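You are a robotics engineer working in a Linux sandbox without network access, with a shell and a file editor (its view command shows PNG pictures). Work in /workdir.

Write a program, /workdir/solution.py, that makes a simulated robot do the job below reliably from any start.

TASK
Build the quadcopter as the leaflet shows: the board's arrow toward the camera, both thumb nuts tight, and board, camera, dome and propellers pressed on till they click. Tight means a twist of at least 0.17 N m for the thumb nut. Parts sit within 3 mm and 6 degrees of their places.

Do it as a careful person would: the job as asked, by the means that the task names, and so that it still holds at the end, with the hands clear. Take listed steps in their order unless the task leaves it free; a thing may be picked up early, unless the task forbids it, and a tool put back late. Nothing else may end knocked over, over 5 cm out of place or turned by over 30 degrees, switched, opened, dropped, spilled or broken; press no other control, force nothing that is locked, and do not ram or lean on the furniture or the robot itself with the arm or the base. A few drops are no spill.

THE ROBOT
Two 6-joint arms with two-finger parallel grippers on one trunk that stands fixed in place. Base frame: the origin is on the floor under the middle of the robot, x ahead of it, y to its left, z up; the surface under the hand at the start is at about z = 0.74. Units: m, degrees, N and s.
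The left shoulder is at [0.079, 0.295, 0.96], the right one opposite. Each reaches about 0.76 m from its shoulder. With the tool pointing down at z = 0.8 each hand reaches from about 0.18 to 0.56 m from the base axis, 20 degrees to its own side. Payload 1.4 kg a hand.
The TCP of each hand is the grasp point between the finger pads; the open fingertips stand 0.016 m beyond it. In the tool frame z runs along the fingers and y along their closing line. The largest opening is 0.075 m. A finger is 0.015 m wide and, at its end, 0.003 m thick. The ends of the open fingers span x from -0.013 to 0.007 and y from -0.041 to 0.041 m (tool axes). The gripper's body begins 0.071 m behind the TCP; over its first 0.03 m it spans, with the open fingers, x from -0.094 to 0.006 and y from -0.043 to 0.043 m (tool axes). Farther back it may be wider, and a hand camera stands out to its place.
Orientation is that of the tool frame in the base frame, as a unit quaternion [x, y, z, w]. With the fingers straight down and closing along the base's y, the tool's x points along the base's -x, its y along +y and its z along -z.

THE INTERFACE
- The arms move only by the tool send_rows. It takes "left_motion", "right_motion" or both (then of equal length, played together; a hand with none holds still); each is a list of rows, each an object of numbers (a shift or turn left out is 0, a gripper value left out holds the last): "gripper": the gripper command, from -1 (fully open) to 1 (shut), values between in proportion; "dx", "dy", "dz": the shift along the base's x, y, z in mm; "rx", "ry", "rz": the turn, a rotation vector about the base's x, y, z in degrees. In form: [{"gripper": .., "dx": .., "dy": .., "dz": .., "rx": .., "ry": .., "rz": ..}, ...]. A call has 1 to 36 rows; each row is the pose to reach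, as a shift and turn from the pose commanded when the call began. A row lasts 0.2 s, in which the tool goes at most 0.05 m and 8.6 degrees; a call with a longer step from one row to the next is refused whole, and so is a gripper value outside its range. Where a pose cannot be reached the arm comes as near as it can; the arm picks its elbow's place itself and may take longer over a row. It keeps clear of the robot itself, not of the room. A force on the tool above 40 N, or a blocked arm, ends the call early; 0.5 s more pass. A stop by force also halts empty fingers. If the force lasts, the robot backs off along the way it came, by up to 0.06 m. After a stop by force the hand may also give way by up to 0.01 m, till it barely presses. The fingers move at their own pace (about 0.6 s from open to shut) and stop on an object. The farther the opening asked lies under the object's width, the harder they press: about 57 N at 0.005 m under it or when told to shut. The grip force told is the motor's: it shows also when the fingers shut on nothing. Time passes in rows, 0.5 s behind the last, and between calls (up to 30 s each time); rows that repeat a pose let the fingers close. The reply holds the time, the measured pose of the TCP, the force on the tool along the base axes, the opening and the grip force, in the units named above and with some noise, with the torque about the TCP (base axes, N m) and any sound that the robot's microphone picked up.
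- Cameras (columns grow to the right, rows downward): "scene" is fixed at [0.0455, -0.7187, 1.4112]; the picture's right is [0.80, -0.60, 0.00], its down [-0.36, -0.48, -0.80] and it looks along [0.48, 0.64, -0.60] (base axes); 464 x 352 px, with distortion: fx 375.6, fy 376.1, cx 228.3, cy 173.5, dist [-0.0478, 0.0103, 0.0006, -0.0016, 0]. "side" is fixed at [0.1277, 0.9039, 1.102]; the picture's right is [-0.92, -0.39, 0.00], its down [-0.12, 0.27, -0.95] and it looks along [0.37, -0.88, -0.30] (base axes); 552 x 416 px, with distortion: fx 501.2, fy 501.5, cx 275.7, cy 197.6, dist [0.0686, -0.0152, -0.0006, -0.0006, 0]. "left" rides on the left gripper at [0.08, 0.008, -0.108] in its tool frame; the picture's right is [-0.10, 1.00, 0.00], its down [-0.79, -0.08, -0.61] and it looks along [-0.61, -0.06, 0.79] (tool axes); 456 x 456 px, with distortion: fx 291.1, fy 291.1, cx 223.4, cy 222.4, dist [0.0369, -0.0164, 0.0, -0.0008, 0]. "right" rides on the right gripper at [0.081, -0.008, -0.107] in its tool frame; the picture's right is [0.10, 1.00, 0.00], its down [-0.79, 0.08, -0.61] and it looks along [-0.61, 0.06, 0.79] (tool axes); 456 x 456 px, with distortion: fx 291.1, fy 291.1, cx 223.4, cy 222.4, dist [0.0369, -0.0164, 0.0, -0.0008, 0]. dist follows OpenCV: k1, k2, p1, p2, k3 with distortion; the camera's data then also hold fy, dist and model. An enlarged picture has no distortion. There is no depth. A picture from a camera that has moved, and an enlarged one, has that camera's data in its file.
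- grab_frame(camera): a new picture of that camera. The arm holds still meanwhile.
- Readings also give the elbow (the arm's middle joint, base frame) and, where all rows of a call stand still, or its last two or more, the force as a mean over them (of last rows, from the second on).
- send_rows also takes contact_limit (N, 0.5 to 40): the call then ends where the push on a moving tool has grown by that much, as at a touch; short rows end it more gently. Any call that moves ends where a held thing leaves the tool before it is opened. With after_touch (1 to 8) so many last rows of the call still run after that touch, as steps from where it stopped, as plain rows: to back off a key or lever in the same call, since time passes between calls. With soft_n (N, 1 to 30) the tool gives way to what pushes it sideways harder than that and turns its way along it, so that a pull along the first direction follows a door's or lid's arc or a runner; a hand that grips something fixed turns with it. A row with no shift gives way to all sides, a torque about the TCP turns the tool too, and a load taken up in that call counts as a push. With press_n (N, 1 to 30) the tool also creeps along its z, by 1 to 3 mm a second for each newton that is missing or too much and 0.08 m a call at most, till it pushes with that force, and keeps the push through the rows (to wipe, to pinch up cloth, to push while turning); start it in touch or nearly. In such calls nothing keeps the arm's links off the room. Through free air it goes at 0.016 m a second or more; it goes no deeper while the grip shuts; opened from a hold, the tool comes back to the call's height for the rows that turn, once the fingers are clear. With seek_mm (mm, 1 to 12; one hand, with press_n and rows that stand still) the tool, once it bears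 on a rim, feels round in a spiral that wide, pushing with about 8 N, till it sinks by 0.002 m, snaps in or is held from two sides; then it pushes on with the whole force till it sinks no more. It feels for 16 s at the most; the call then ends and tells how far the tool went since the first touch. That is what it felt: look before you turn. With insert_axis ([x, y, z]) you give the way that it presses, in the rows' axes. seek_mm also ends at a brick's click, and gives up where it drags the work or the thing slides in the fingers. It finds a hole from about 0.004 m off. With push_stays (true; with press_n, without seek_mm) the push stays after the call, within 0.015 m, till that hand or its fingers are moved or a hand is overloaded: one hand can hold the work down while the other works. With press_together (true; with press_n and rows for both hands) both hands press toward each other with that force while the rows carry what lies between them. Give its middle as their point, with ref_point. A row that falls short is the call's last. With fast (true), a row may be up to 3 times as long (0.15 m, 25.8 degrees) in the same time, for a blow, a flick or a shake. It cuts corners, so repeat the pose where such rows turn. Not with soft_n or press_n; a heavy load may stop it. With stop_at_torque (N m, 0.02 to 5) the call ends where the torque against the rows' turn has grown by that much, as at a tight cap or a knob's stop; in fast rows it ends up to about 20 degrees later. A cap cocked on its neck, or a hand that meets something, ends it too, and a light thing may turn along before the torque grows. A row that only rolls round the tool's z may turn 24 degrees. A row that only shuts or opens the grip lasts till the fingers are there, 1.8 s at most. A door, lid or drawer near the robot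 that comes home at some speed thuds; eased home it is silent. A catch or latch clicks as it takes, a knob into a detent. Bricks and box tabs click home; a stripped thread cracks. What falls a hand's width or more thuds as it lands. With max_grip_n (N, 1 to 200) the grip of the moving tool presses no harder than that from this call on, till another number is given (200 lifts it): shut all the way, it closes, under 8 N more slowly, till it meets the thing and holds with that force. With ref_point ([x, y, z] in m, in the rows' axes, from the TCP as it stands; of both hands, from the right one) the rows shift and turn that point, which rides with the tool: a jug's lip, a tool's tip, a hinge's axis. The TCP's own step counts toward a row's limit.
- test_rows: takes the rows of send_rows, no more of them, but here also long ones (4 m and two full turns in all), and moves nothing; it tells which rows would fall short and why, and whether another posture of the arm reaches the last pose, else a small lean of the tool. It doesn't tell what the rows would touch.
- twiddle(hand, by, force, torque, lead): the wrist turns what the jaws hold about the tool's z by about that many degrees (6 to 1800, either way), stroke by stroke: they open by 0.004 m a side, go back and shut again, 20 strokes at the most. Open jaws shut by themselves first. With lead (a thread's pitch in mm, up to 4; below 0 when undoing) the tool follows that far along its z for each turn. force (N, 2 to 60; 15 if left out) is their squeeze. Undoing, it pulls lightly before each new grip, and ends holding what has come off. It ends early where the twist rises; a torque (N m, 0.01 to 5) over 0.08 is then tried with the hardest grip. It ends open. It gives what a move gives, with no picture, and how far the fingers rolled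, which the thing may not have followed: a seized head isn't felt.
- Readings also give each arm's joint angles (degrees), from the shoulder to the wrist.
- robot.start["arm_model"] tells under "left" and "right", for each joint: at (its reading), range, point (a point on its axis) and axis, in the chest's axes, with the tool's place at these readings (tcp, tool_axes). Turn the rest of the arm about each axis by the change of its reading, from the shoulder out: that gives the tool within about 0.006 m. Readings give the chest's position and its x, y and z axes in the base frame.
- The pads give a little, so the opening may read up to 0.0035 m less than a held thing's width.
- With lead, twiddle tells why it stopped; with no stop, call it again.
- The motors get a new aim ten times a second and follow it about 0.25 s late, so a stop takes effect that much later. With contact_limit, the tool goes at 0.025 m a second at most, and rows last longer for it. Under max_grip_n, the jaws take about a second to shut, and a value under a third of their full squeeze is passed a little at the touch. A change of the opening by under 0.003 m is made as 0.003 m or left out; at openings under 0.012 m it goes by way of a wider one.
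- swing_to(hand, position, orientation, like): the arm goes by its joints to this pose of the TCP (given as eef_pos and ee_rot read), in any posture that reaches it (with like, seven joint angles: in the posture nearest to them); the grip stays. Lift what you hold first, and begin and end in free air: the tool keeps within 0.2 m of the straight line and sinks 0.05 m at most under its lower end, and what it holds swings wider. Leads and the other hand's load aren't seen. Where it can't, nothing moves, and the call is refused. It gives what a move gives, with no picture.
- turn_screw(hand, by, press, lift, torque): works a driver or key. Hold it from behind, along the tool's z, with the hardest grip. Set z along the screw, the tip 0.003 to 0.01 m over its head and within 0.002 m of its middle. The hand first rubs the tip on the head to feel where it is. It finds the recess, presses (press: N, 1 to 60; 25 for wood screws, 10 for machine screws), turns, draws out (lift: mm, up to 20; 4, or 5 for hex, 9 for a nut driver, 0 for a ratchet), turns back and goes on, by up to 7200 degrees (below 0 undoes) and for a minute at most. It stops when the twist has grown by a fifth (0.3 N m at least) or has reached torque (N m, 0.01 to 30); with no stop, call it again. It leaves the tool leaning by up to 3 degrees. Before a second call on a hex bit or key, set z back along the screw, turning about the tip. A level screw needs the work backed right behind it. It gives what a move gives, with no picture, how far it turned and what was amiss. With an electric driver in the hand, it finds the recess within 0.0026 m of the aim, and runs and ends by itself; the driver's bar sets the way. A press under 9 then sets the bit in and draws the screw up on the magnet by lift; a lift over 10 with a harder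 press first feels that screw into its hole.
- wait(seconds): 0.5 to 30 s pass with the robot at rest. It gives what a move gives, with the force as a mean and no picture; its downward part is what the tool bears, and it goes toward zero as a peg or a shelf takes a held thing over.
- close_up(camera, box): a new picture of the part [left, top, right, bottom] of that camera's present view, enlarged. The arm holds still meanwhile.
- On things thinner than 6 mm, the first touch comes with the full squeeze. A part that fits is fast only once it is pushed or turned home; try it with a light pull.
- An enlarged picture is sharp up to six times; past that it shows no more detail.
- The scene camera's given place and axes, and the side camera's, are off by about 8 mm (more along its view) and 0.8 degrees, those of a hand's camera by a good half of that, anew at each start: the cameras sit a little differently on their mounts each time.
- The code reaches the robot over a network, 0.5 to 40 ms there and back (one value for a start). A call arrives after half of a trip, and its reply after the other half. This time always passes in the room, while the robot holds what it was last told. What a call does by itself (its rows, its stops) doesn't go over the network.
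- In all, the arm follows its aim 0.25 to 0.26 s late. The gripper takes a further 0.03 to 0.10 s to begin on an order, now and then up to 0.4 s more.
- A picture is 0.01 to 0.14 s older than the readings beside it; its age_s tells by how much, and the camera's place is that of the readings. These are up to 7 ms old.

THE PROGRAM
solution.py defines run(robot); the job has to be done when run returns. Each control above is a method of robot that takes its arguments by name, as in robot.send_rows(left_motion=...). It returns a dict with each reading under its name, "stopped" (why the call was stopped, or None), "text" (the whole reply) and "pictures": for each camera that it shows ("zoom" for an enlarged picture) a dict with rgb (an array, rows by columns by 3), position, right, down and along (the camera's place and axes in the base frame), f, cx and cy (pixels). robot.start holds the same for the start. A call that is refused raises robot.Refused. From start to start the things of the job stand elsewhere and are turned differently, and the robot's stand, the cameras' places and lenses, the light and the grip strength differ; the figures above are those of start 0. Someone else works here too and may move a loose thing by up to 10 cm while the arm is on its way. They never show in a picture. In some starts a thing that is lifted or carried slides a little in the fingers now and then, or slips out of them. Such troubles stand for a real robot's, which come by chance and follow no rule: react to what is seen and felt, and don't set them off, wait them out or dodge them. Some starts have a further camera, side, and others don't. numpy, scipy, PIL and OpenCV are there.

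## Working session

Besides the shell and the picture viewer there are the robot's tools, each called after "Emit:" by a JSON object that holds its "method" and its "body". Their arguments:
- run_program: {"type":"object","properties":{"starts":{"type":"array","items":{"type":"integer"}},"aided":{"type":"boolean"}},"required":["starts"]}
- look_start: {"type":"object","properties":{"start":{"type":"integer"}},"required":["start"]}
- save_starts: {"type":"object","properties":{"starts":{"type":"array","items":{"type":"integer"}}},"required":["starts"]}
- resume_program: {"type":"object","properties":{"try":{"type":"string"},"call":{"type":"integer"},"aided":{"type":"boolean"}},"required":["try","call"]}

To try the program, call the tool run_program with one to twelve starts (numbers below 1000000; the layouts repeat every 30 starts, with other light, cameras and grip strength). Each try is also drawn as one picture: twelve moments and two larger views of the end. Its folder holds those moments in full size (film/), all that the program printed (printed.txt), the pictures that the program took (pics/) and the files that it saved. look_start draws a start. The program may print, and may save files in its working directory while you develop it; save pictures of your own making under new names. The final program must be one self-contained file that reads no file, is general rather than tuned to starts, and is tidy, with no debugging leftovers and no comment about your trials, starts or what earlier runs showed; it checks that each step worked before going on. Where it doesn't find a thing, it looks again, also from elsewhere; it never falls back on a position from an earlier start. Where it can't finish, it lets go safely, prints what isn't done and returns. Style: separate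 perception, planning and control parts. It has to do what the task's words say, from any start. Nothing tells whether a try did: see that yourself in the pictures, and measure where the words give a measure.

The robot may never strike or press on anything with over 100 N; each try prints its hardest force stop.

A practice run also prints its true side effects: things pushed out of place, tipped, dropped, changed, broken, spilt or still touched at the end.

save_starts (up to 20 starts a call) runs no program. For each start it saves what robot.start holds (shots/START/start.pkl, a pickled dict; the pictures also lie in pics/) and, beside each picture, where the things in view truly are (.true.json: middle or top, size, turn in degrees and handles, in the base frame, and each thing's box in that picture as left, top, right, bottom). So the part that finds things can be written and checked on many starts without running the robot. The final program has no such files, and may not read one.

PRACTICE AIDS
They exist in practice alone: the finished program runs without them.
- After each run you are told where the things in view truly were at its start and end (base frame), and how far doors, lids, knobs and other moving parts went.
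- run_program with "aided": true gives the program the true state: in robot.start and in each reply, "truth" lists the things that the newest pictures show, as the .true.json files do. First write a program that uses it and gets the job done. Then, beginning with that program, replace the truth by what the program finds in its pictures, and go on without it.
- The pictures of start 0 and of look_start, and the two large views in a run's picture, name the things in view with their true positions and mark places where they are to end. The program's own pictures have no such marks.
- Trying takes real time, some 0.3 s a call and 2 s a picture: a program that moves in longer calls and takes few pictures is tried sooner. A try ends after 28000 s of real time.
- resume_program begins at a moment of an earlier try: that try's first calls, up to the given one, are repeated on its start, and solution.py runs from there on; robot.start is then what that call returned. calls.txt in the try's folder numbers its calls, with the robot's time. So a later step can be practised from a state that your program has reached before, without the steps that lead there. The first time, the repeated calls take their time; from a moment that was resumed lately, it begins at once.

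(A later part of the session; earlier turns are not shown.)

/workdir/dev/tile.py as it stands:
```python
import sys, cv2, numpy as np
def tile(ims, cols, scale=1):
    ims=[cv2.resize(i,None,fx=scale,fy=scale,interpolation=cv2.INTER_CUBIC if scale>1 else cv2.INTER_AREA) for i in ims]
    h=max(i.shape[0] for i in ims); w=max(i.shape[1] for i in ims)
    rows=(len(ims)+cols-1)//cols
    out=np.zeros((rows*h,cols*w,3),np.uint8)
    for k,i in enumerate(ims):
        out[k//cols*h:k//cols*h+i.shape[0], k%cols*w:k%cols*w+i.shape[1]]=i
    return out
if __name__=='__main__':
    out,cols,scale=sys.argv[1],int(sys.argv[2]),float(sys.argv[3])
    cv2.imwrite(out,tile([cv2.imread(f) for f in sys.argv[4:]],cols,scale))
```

View /workdir/v/a.png

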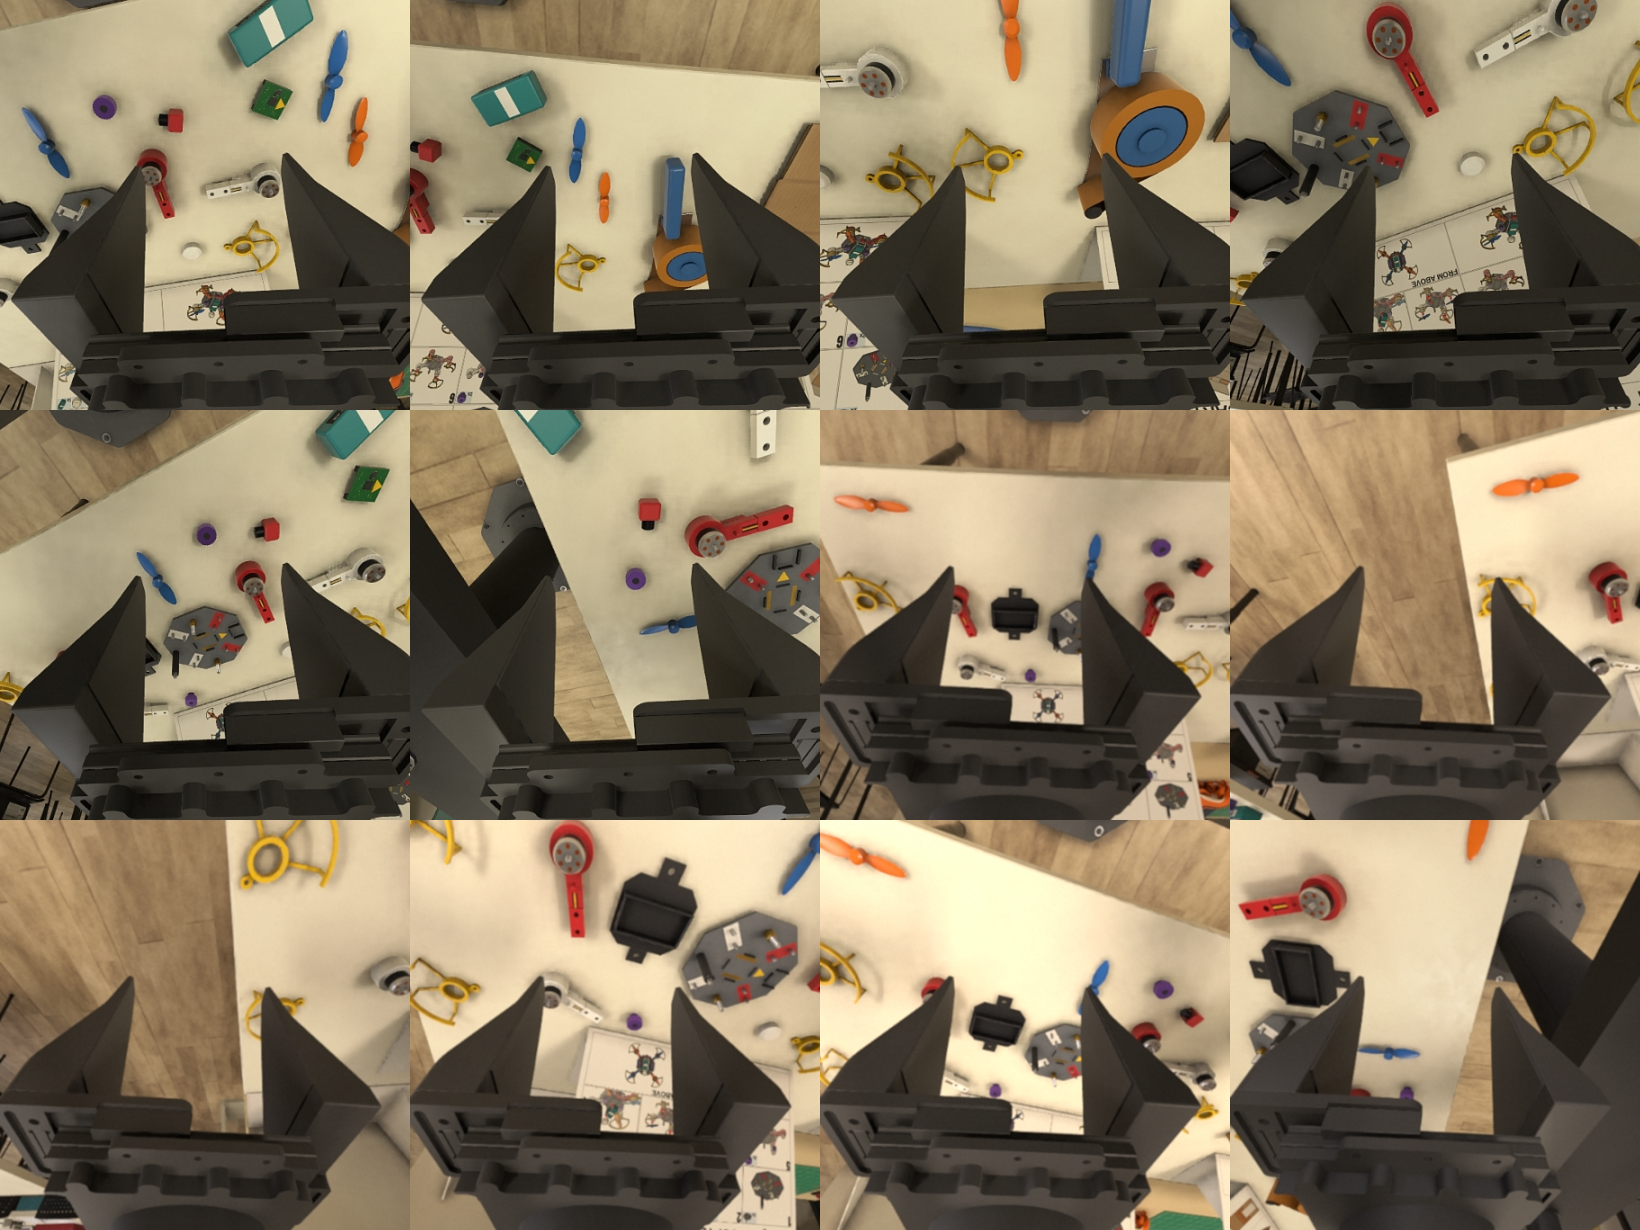

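Emit:
{"method": "run_program", "body": {"starts": [2,6,7,9,15,22,26,13]}}

```text
start 2: the program ran to its end; ended at 34 s after 32 calls; force stops 0; side effects: none; picture: runs/012_start2/film.png
truly, at the start (base frame, m): quadcopter hub middle [0.361, 0.173, 0.773], turned -72.0 degrees; motor arm middle [0.359, -0.213, 0.765], turned 0.0 degrees; rotor guard middle [0.585, -0.192, 0.754], turned -90.0 degrees; motor arm middle [0.357, 0.314, 0.765], turned 17.0 degrees; rotor guard middle [0.605, 0.209, 0.754], turned 61.0 degrees; motor arm middle [0.52, 0.059, 0.765], turned 134.0 degrees; rotor guard middle [0.596, 0.359, 0.754], turned 101.0 degrees; motor arm middle [0.323, -0.337, 0.765], turned -21.0 degrees; rotor guard middle [0.718, -0.258, 0.754], turned -157.0 degrees; top plate middle [0.499, -0.079, 0.748], turned -21.0 degrees; flight battery middle [0.642, -0.072, 0.755], turned -178.0 degrees; kit propeller middle [0.459, -0.339, 0.748], turned 20.0 degrees; kit propeller middle [0.414, 0.38, 0.748], turned 4.0 degrees; kit propeller middle [0.439, 0.431, 0.748], turned 0.0 degrees; kit propeller middle [0.55, -0.318, 0.748], turned 82.0 degrees; control board middle [0.304, 0.427, 0.745], turned -86.0 degrees
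truly, at the end (base frame, m): quadcopter hub middle [0.361, 0.173, 0.773], turned -72.0 degrees; motor arm middle [0.359, -0.213, 0.765], turned 0.0 degrees; rotor guard middle [0.585, -0.192, 0.754], turned -90.0 degrees; motor arm middle [0.357, 0.314, 0.765], turned 17.0 degrees; rotor guard middle [0.605, 0.209, 0.754], turned 61.0 degrees; motor arm middle [0.52, 0.059, 0.765], turned 134.0 degrees; rotor guard middle [0.596, 0.359, 0.754], turned 101.0 degrees; motor arm middle [0.323, -0.337, 0.765], turned -21.0 degrees; rotor guard middle [0.718, -0.258, 0.754], turned -157.0 degrees; top plate middle [0.499, -0.079, 0.748], turned -21.0 degrees; flight battery middle [0.642, -0.072, 0.755], turned -178.0 degrees; kit propeller middle [0.459, -0.339, 0.748], turned 20.0 degrees; kit propeller middle [0.414, 0.38, 0.748], turned 4.0 degrees; kit propeller middle [0.439, 0.431, 0.748], turned 0.0 degrees; kit propeller middle [0.55, -0.318, 0.748], turned 82.0 degrees; control board middle [0.304, 0.427, 0.745], turned -86.0 degrees

start 6: the program ran to its end; ended at 37 s after 32 calls; force stops 0; side effects: none; picture: runs/012_start6/film.png
truly, at the start (base frame, m): quadcopter hub middle [0.477, -0.106, 0.773], turned -90.0 degrees; motor arm middle [0.32, -0.23, 0.765], turned -109.0 degrees; rotor guard middle [0.629, -0.321, 0.754], turned 166.0 degrees; motor arm middle [0.32, 0.235, 0.765], turned 3.0 degrees; rotor guard middle [0.632, 0.088, 0.754], turned 96.0 degrees; motor arm middle [0.429, 0.138, 0.765], turned 93.0 degrees; rotor guard middle [0.651, 0.241, 0.754], turned -4.0 degrees; motor arm middle [0.485, -0.363, 0.765], turned -89.0 degrees; rotor guard middle [0.732, -0.5, 0.754], turned 149.0 degrees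; top plate middle [0.479, -0.238, 0.748], turned -2.0 degrees; flight battery middle [0.468, 0.023, 0.755], turned -110.0 degrees; kit propeller middle [0.359, -0.459, 0.748], turned 14.0 degrees; kit propeller middle [0.34, 0.093, 0.748], turned 136.0 degrees; kit propeller middle [0.488, 0.265, 0.748], turned 16.0 degrees; kit propeller middle [0.326, -0.346, 0.748], turned -30.0 degrees; control board middle [0.662, -0.114, 0.745], turned 158.0 degrees
truly, at the end (base frame, m): quadcopter hub middle [0.477, -0.106, 0.773], turned -90.0 degrees; motor arm middle [0.32, -0.23, 0.765], turned -109.0 degrees; rotor guard middle [0.629, -0.321, 0.754], turned 166.0 degrees; motor arm middle [0.32, 0.235, 0.765], turned 3.0 degrees; rotor guard middle [0.632, 0.088, 0.754], turned 96.0 degrees; motor arm middle [0.429, 0.138, 0.765], turned 93.0 degrees; rotor guard middle [0.651, 0.241, 0.754], turned -4.0 degrees; motor arm middle [0.485, -0.363, 0.765], turned -89.0 degrees; rotor guard middle [0.732, -0.5, 0.754], turned 149.0 degrees; top plate middle [0.479, -0.238, 0.748], turned -2.0 degrees; flight battery middle [0.468, 0.023, 0.755], turned -110.0 degrees; kit propeller middle [0.359, -0.459, 0.748], turned 14.0 degrees; kit propeller middle [0.34, 0.093, 0.748], turned 136.0 degrees; kit propeller middle [0.488, 0.265, 0.748], turned 16.0 degrees; kit propeller middle [0.326, -0.346, 0.748], turned -30.0 degrees; control board middle [0.662, -0.114, 0.745], turned 158.0 degrees

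start 7: the program ran to its end; ended at 36 s after 32 calls; force stops 0; side effects: none; picture: runs/012_start7/film.png
truly, at the start (base frame, m): quadcopter hub middle [0.516, 0.001, 0.773], turned -3.0 degrees; motor arm middle [0.344, -0.304, 0.765], turned 28.0 degrees; rotor guard middle [0.584, -0.249, 0.754], turned -88.0 degrees; motor arm middle [0.4, 0.151, 0.765], turned 104.0 degrees; rotor guard middle [0.618, 0.225, 0.754], turned 93.0 degrees; motor arm middle [0.479, 0.231, 0.765], turned 94.0 degrees; rotor guard middle [0.599, 0.338, 0.754], turned 89.0 degrees; motor arm middle [0.468, -0.265, 0.765], turned -85.0 degrees; rotor guard middle [0.542, -0.411, 0.754], turned 69.0 degrees; top plate middle [0.501, -0.148, 0.748], turned 0.0 degrees; flight battery middle [0.665, 0.088, 0.755], turned -172.0 degrees; kit propeller middle [0.355, -0.39, 0.748], turned 160.0 degrees; kit propeller middle [0.365, 0.301, 0.748], turned -156.0 degrees; kit propeller middle [0.468, 0.357, 0.748], turned -3.0 degrees; kit propeller middle [0.769, -0.384, 0.748], turned -99.0 degrees; control board middle [0.372, 0.055, 0.745], turned 71.0 degrees
truly, at the end (base frame, m): quadcopter hub middle [0.516, 0.001, 0.773], turned -3.0 degrees; motor arm middle [0.344, -0.304, 0.765], turned 28.0 degrees; rotor guard middle [0.584, -0.249, 0.754], turned -88.0 degrees; motor arm middle [0.4, 0.151, 0.765], turned 104.0 degrees; rotor guard middle [0.618, 0.225, 0.754], turned 93.0 degrees; motor arm middle [0.479, 0.231, 0.765], turned 94.0 degrees; rotor guard middle [0.599, 0.338, 0.754], turned 89.0 degrees; motor arm middle [0.468, -0.265, 0.765], turned -85.0 degrees; rotor guard middle [0.542, -0.411, 0.754], turned 69.0 degrees; top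 plate middle [0.501, -0.148, 0.748], turned 0.0 degrees; flight battery middle [0.665, 0.088, 0.755], turned -172.0 degrees; kit propeller middle [0.355, -0.39, 0.748], turned 160.0 degrees; kit propeller middle [0.365, 0.301, 0.748], turned -156.0 degrees; kit propeller middle [0.468, 0.357, 0.748], turned -3.0 degrees; kit propeller middle [0.769, -0.384, 0.748], turned -99.0 degrees; control board middle [0.372, 0.055, 0.745], turned 71.0 degrees

start 9: the program ran to its end; ended at 36 s after 32 calls; force stops 0; side effects: none; picture: runs/012_start9/film.png
truly, at the start (base frame, m): quadcopter hub middle [0.497, 0.059, 0.773], turned -106.0 degrees; motor arm middle [0.33, -0.231, 0.765], turned 43.0 degrees; rotor guard middle [0.668, -0.179, 0.754], turned -71.0 degrees; motor arm middle [0.407, 0.241, 0.765], turned 82.0 degrees; rotor guard middle [0.599, 0.27, 0.754], turned 76.0 degrees; motor arm middle [0.484, 0.22, 0.765], turned 93.0 degrees; rotor guard middle [0.578, 0.392, 0.754], turned 90.0 degrees; motor arm middle [0.48, -0.25, 0.765], turned -100.0 degrees; rotor guard middle [0.72, -0.324, 0.754], turned 166.0 degrees; top plate middle [0.511, -0.093, 0.748], turned -6.0 degrees; flight battery middle [0.34, 0.098, 0.755], turned -56.0 degrees; kit propeller middle [0.379, -0.365, 0.748], turned 178.0 degrees; kit propeller middle [0.302, 0.265, 0.748], turned 172.0 degrees; kit propeller middle [0.339, 0.429, 0.748], turned 1.0 degrees; kit propeller middle [0.418, -0.278, 0.748], turned 92.0 degrees; control board middle [0.299, 0.347, 0.745], turned 104.0 degrees
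truly, at the end (base frame, m): quadcopter hub middle [0.497, 0.059, 0.773], turned -106.0 degrees; motor arm middle [0.33, -0.231, 0.765], turned 43.0 degrees; rotor guard middle [0.668, -0.179, 0.754], turned -71.0 degrees; motor arm middle [0.407, 0.241, 0.765], turned 82.0 degrees; rotor guard middle [0.599, 0.27, 0.754], turned 76.0 degrees; motor arm middle [0.484, 0.22, 0.765], turned 93.0 degrees; rotor guard middle [0.578, 0.392, 0.754], turned 90.0 degrees; motor arm middle [0.48, -0.25, 0.765], turned -100.0 degrees; rotor guard middle [0.72, -0.324, 0.754], turned 166.0 degrees; top plate middle [0.511, -0.093, 0.748], turned -6.0 degrees; flight battery middle [0.34, 0.098, 0.755], turned -56.0 degrees; kit propeller middle [0.379, -0.365, 0.748], turned 178.0 degrees; kit propeller middle [0.302, 0.265, 0.748], turned 172.0 degrees; kit propeller middle [0.339, 0.429, 0.748], turned 1.0 degrees; kit propeller middle [0.418, -0.278, 0.748], turned 92.0 degrees; control board middle [0.299, 0.347, 0.745], turned 104.0 degrees

start 15: the program ran to its end; ended at 36 s after 32 calls; force stops 0; side effects: none; picture: runs/012_start15/film.png
truly, at the start (base frame, m): quadcopter hub middle [0.54, -0.061, 0.773], turned 77.0 degrees; motor arm middle [0.351, -0.306, 0.765], turned 115.0 degrees; rotor guard middle [0.585, -0.292, 0.754], turned -90.0 degrees; motor arm middle [0.367, 0.088, 0.765], turned 162.0 degrees; rotor guard middle [0.574, 0.165, 0.754], turned 2.0 degrees; motor arm middle [0.484, 0.213, 0.765], turned 91.0 degrees; rotor guard middle [0.58, 0.291, 0.754], turned 90.0 degrees; motor arm middle [0.443, -0.328, 0.765], turned -85.0 degrees; rotor guard middle [0.773, -0.375, 0.754], turned -158.0 degrees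; top plate middle [0.49, -0.2, 0.748], turned 0.0 degrees; flight battery middle [0.525, 0.064, 0.755], turned -84.0 degrees; kit propeller middle [0.421, -0.431, 0.748], turned -1.0 degrees; kit propeller middle [0.333, 0.23, 0.748], turned -171.0 degrees; kit propeller middle [0.418, 0.311, 0.748], turned -9.0 degrees; kit propeller middle [0.327, -0.179, 0.748], turned -57.0 degrees; control board middle [0.31, -0.058, 0.745], turned -109.0 degrees
truly, at the end (base frame, m): quadcopter hub middle [0.54, -0.061, 0.773], turned 77.0 degrees; motor arm middle [0.351, -0.306, 0.765], turned 115.0 degrees; rotor guard middle [0.585, -0.292, 0.754], turned -90.0 degrees; motor arm middle [0.367, 0.088, 0.765], turned 162.0 degrees; rotor guard middle [0.574, 0.165, 0.754], turned 2.0 degrees; motor arm middle [0.484, 0.213, 0.765], turned 91.0 degrees; rotor guard middle [0.58, 0.291, 0.754], turned 90.0 degrees; motor arm middle [0.443, -0.328, 0.765], turned -85.0 degrees; rotor guard middle [0.773, -0.375, 0.754], turned -158.0 degrees; top plate middle [0.49, -0.2, 0.748], turned 0.0 degrees; flight battery middle [0.525, 0.064, 0.755], turned -84.0 degrees; kit propeller middle [0.421, -0.431, 0.748], turned -1.0 degrees; kit propeller middle [0.333, 0.23, 0.748], turned -171.0 degrees; kit propeller middle [0.418, 0.311, 0.748], turned -9.0 degrees; kit propeller middle [0.327, -0.179, 0.748], turned -57.0 degrees; control board middle [0.31, -0.058, 0.745], turned -109.0 degrees

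start 22: the program ran to its end; ended at 35 s after 32 calls; force stops 0; side effects: none; picture: runs/012_start22/film.png
truly, at the start (base frame, m): quadcopter hub middle [0.5, -0.065, 0.773], turned -90.0 degrees; motor arm middle [0.348, -0.24, 0.765], turned 141.0 degrees; rotor guard middle [0.659, -0.271, 0.754], turned -68.0 degrees; motor arm middle [0.4, 0.167, 0.765], turned 67.0 degrees; rotor guard middle [0.515, 0.169, 0.754], turned 87.0 degrees; motor arm middle [0.618, 0.006, 0.765], turned 69.0 degrees; rotor guard middle [0.533, 0.306, 0.754], turned 92.0 degrees; motor arm middle [0.486, -0.318, 0.765], turned -83.0 degrees; rotor guard middle [0.641, -0.402, 0.754], turned -88.0 degrees; top plate middle [0.49, -0.2, 0.748], turned 0.0 degrees; flight battery middle [0.3, -0.052, 0.755], turned 2.0 degrees; kit propeller middle [0.451, -0.434, 0.748], turned 14.0 degrees; kit propeller middle [0.42, 0.308, 0.748], turned 111.0 degrees; kit propeller middle [0.305, 0.109, 0.748], turned -89.0 degrees; kit propeller middle [0.301, -0.361, 0.748], turned -27.0 degrees; control board middle [0.336, 0.299, 0.745], turned 123.0 degrees
truly, at the end (base frame, m): quadcopter hub middle [0.5, -0.065, 0.773], turned -90.0 degrees; motor arm middle [0.348, -0.24, 0.765], turned 141.0 degrees; rotor guard middle [0.659, -0.271, 0.754], turned -68.0 degrees; motor arm middle [0.4, 0.167, 0.765], turned 67.0 degrees; rotor guard middle [0.515, 0.169, 0.754], turned 87.0 degrees; motor arm middle [0.618, 0.006, 0.765], turned 69.0 degrees; rotor guard middle [0.533, 0.306, 0.754], turned 92.0 degrees; motor arm middle [0.486, -0.318, 0.765], turned -83.0 degrees; rotor guard middle [0.641, -0.402, 0.754], turned -88.0 degrees; top plate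 middle [0.49, -0.2, 0.748], turned 0.0 degrees; flight battery middle [0.3, -0.052, 0.755], turned 2.0 degrees; kit propeller middle [0.451, -0.434, 0.748], turned 14.0 degrees; kit propeller middle [0.42, 0.308, 0.748], turned 111.0 degrees; kit propeller middle [0.305, 0.109, 0.748], turned -89.0 degrees; kit propeller middle [0.301, -0.361, 0.748], turned -27.0 degrees; control board middle [0.336, 0.299, 0.745], turned 123.0 degrees

start 26: the program ran to its end; ended at 36 s after 32 calls; force stops 0; side effects: none; picture: runs/012_start26/film.png
truly, at the start (base frame, m): quadcopter hub middle [0.507, -0.07, 0.773], turned -92.0 degrees; motor arm middle [0.44, -0.336, 0.765], turned -125.0 degrees; rotor guard middle [0.57, -0.294, 0.754], turned -89.0 degrees; motor arm middle [0.319, 0.231, 0.765], turned 94.0 degrees; rotor guard middle [0.565, 0.137, 0.754], turned -176.0 degrees; motor arm middle [0.463, 0.2, 0.765], turned 76.0 degrees; rotor guard middle [0.58, 0.284, 0.754], turned 163.0 degrees; motor arm middle [0.314, -0.19, 0.765], turned -34.0 degrees; rotor guard middle [0.8, -0.303, 0.754], turned -176.0 degrees; top plate middle [0.49, -0.2, 0.748], turned 0.0 degrees; flight battery middle [0.446, 0.067, 0.755], turned -157.0 degrees; kit propeller middle [0.343, -0.329, 0.748], turned -102.0 degrees; kit propeller middle [0.37, 0.209, 0.748], turned -89.0 degrees; kit propeller middle [0.443, 0.303, 0.748], turned -9.0 degrees; kit propeller middle [0.336, -0.441, 0.748], turned -157.0 degrees; control board middle [0.35, 0.025, 0.745], turned 160.0 degrees
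truly, at the end (base frame, m): quadcopter hub middle [0.507, -0.07, 0.773], turned -92.0 degrees; motor arm middle [0.44, -0.336, 0.765], turned -125.0 degrees; rotor guard middle [0.57, -0.294, 0.754], turned -89.0 degrees; motor arm middle [0.319, 0.231, 0.765], turned 94.0 degrees; rotor guard middle [0.565, 0.137, 0.754], turned -176.0 degrees; motor arm middle [0.463, 0.2, 0.765], turned 76.0 degrees; rotor guard middle [0.58, 0.284, 0.754], turned 163.0 degrees; motor arm middle [0.314, -0.19, 0.765], turned -34.0 degrees; rotor guard middle [0.8, -0.303, 0.754], turned -176.0 degrees; top plate middle [0.49, -0.2, 0.748], turned 0.0 degrees; flight battery middle [0.446, 0.067, 0.755], turned -157.0 degrees; kit propeller middle [0.343, -0.329, 0.748], turned -102.0 degrees; kit propeller middle [0.37, 0.209, 0.748], turned -89.0 degrees; kit propeller middle [0.443, 0.303, 0.748], turned -9.0 degrees; kit propeller middle [0.336, -0.441, 0.748], turned -157.0 degrees; control board middle [0.35, 0.025, 0.745], turned 160.0 degrees

start 13: the program ran to its end; ended at 36 s after 32 calls; force stops 0; side effects: none; picture: runs/012_start13/film.png
truly, at the start (base frame, m): quadcopter hub middle [0.533, 0.03, 0.773], turned -92.0 degrees; motor arm middle [0.32, -0.214, 0.765], turned 142.0 degrees; rotor guard middle [0.632, -0.156, 0.754], turned -85.0 degrees; motor arm middle [0.366, 0.087, 0.765], turned 47.0 degrees; rotor guard middle [0.596, 0.194, 0.754], turned 71.0 degrees; motor arm middle [0.46, 0.3, 0.765], turned -132.0 degrees; rotor guard middle [0.703, 0.355, 0.754], turned 90.0 degrees; motor arm middle [0.441, -0.24, 0.765], turned -97.0 degrees; rotor guard middle [0.583, -0.289, 0.754], turned -70.0 degrees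; top plate middle [0.459, -0.12, 0.748], turned -3.0 degrees; flight battery middle [0.331, 0.336, 0.755], turned 5.0 degrees; kit propeller middle [0.356, -0.334, 0.748], turned 99.0 degrees; kit propeller middle [0.546, 0.411, 0.748], turned 12.0 degrees; kit propeller middle [0.324, 0.422, 0.748], turned -178.0 degrees; kit propeller middle [0.446, -0.361, 0.748], turned 9.0 degrees; control board middle [0.435, 0.209, 0.745], turned -91.0 degrees
truly, at the end (base frame, m): quadcopter hub middle [0.533, 0.03, 0.773], turned -92.0 degrees; motor arm middle [0.32, -0.214, 0.765], turned 142.0 degrees; rotor guard middle [0.632, -0.156, 0.754], turned -85.0 degrees; motor arm middle [0.366, 0.087, 0.765], turned 47.0 degrees; rotor guard middle [0.596, 0.194, 0.754], turned 71.0 degrees; motor arm middle [0.46, 0.3, 0.765], turned -132.0 degrees; rotor guard middle [0.703, 0.355, 0.754], turned 90.0 degrees; motor arm middle [0.441, -0.24, 0.765], turned -97.0 degrees; rotor guard middle [0.583, -0.289, 0.754], turned -70.0 degrees; top plate middle [0.459, -0.12, 0.748], turned -3.0 degrees; flight battery middle [0.331, 0.336, 0.755], turned 5.0 degrees; kit propeller middle [0.356, -0.334, 0.748], turned 99.0 degrees; kit propeller middle [0.546, 0.411, 0.748], turned 12.0 degrees; kit propeller middle [0.324, 0.422, 0.748], turned -178.0 degrees; kit propeller middle [0.446, -0.361, 0.748], turned 9.0 degrees; control board middle [0.435, 0.209, 0.745], turned -91.0 degrees
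```

```bash
cd /workdir && cat runs/012_start*/printed.txt; python3 - <<'E'
import pickle,cv2,sys
sys.path.insert(0,'dev')
from tile import tile
ims=[]
for s in (2,6,7,9,15,22,26,13):
    st,log=pickle.load(open(f'runs/012_start{s}/log.pkl','rb'))
    for e in log:
        if e['kind']=='frame' and e['i'] in(1,2): ims.append(e['p']['rgb'][:330,:,::-1])
cv2.imwrite('v/a.png',tile(ims[:16],4,0.95)); cv2.imwrite('v/b.png',tile(ims[16:],4,0.95))
E
```

```text
(no output)
```

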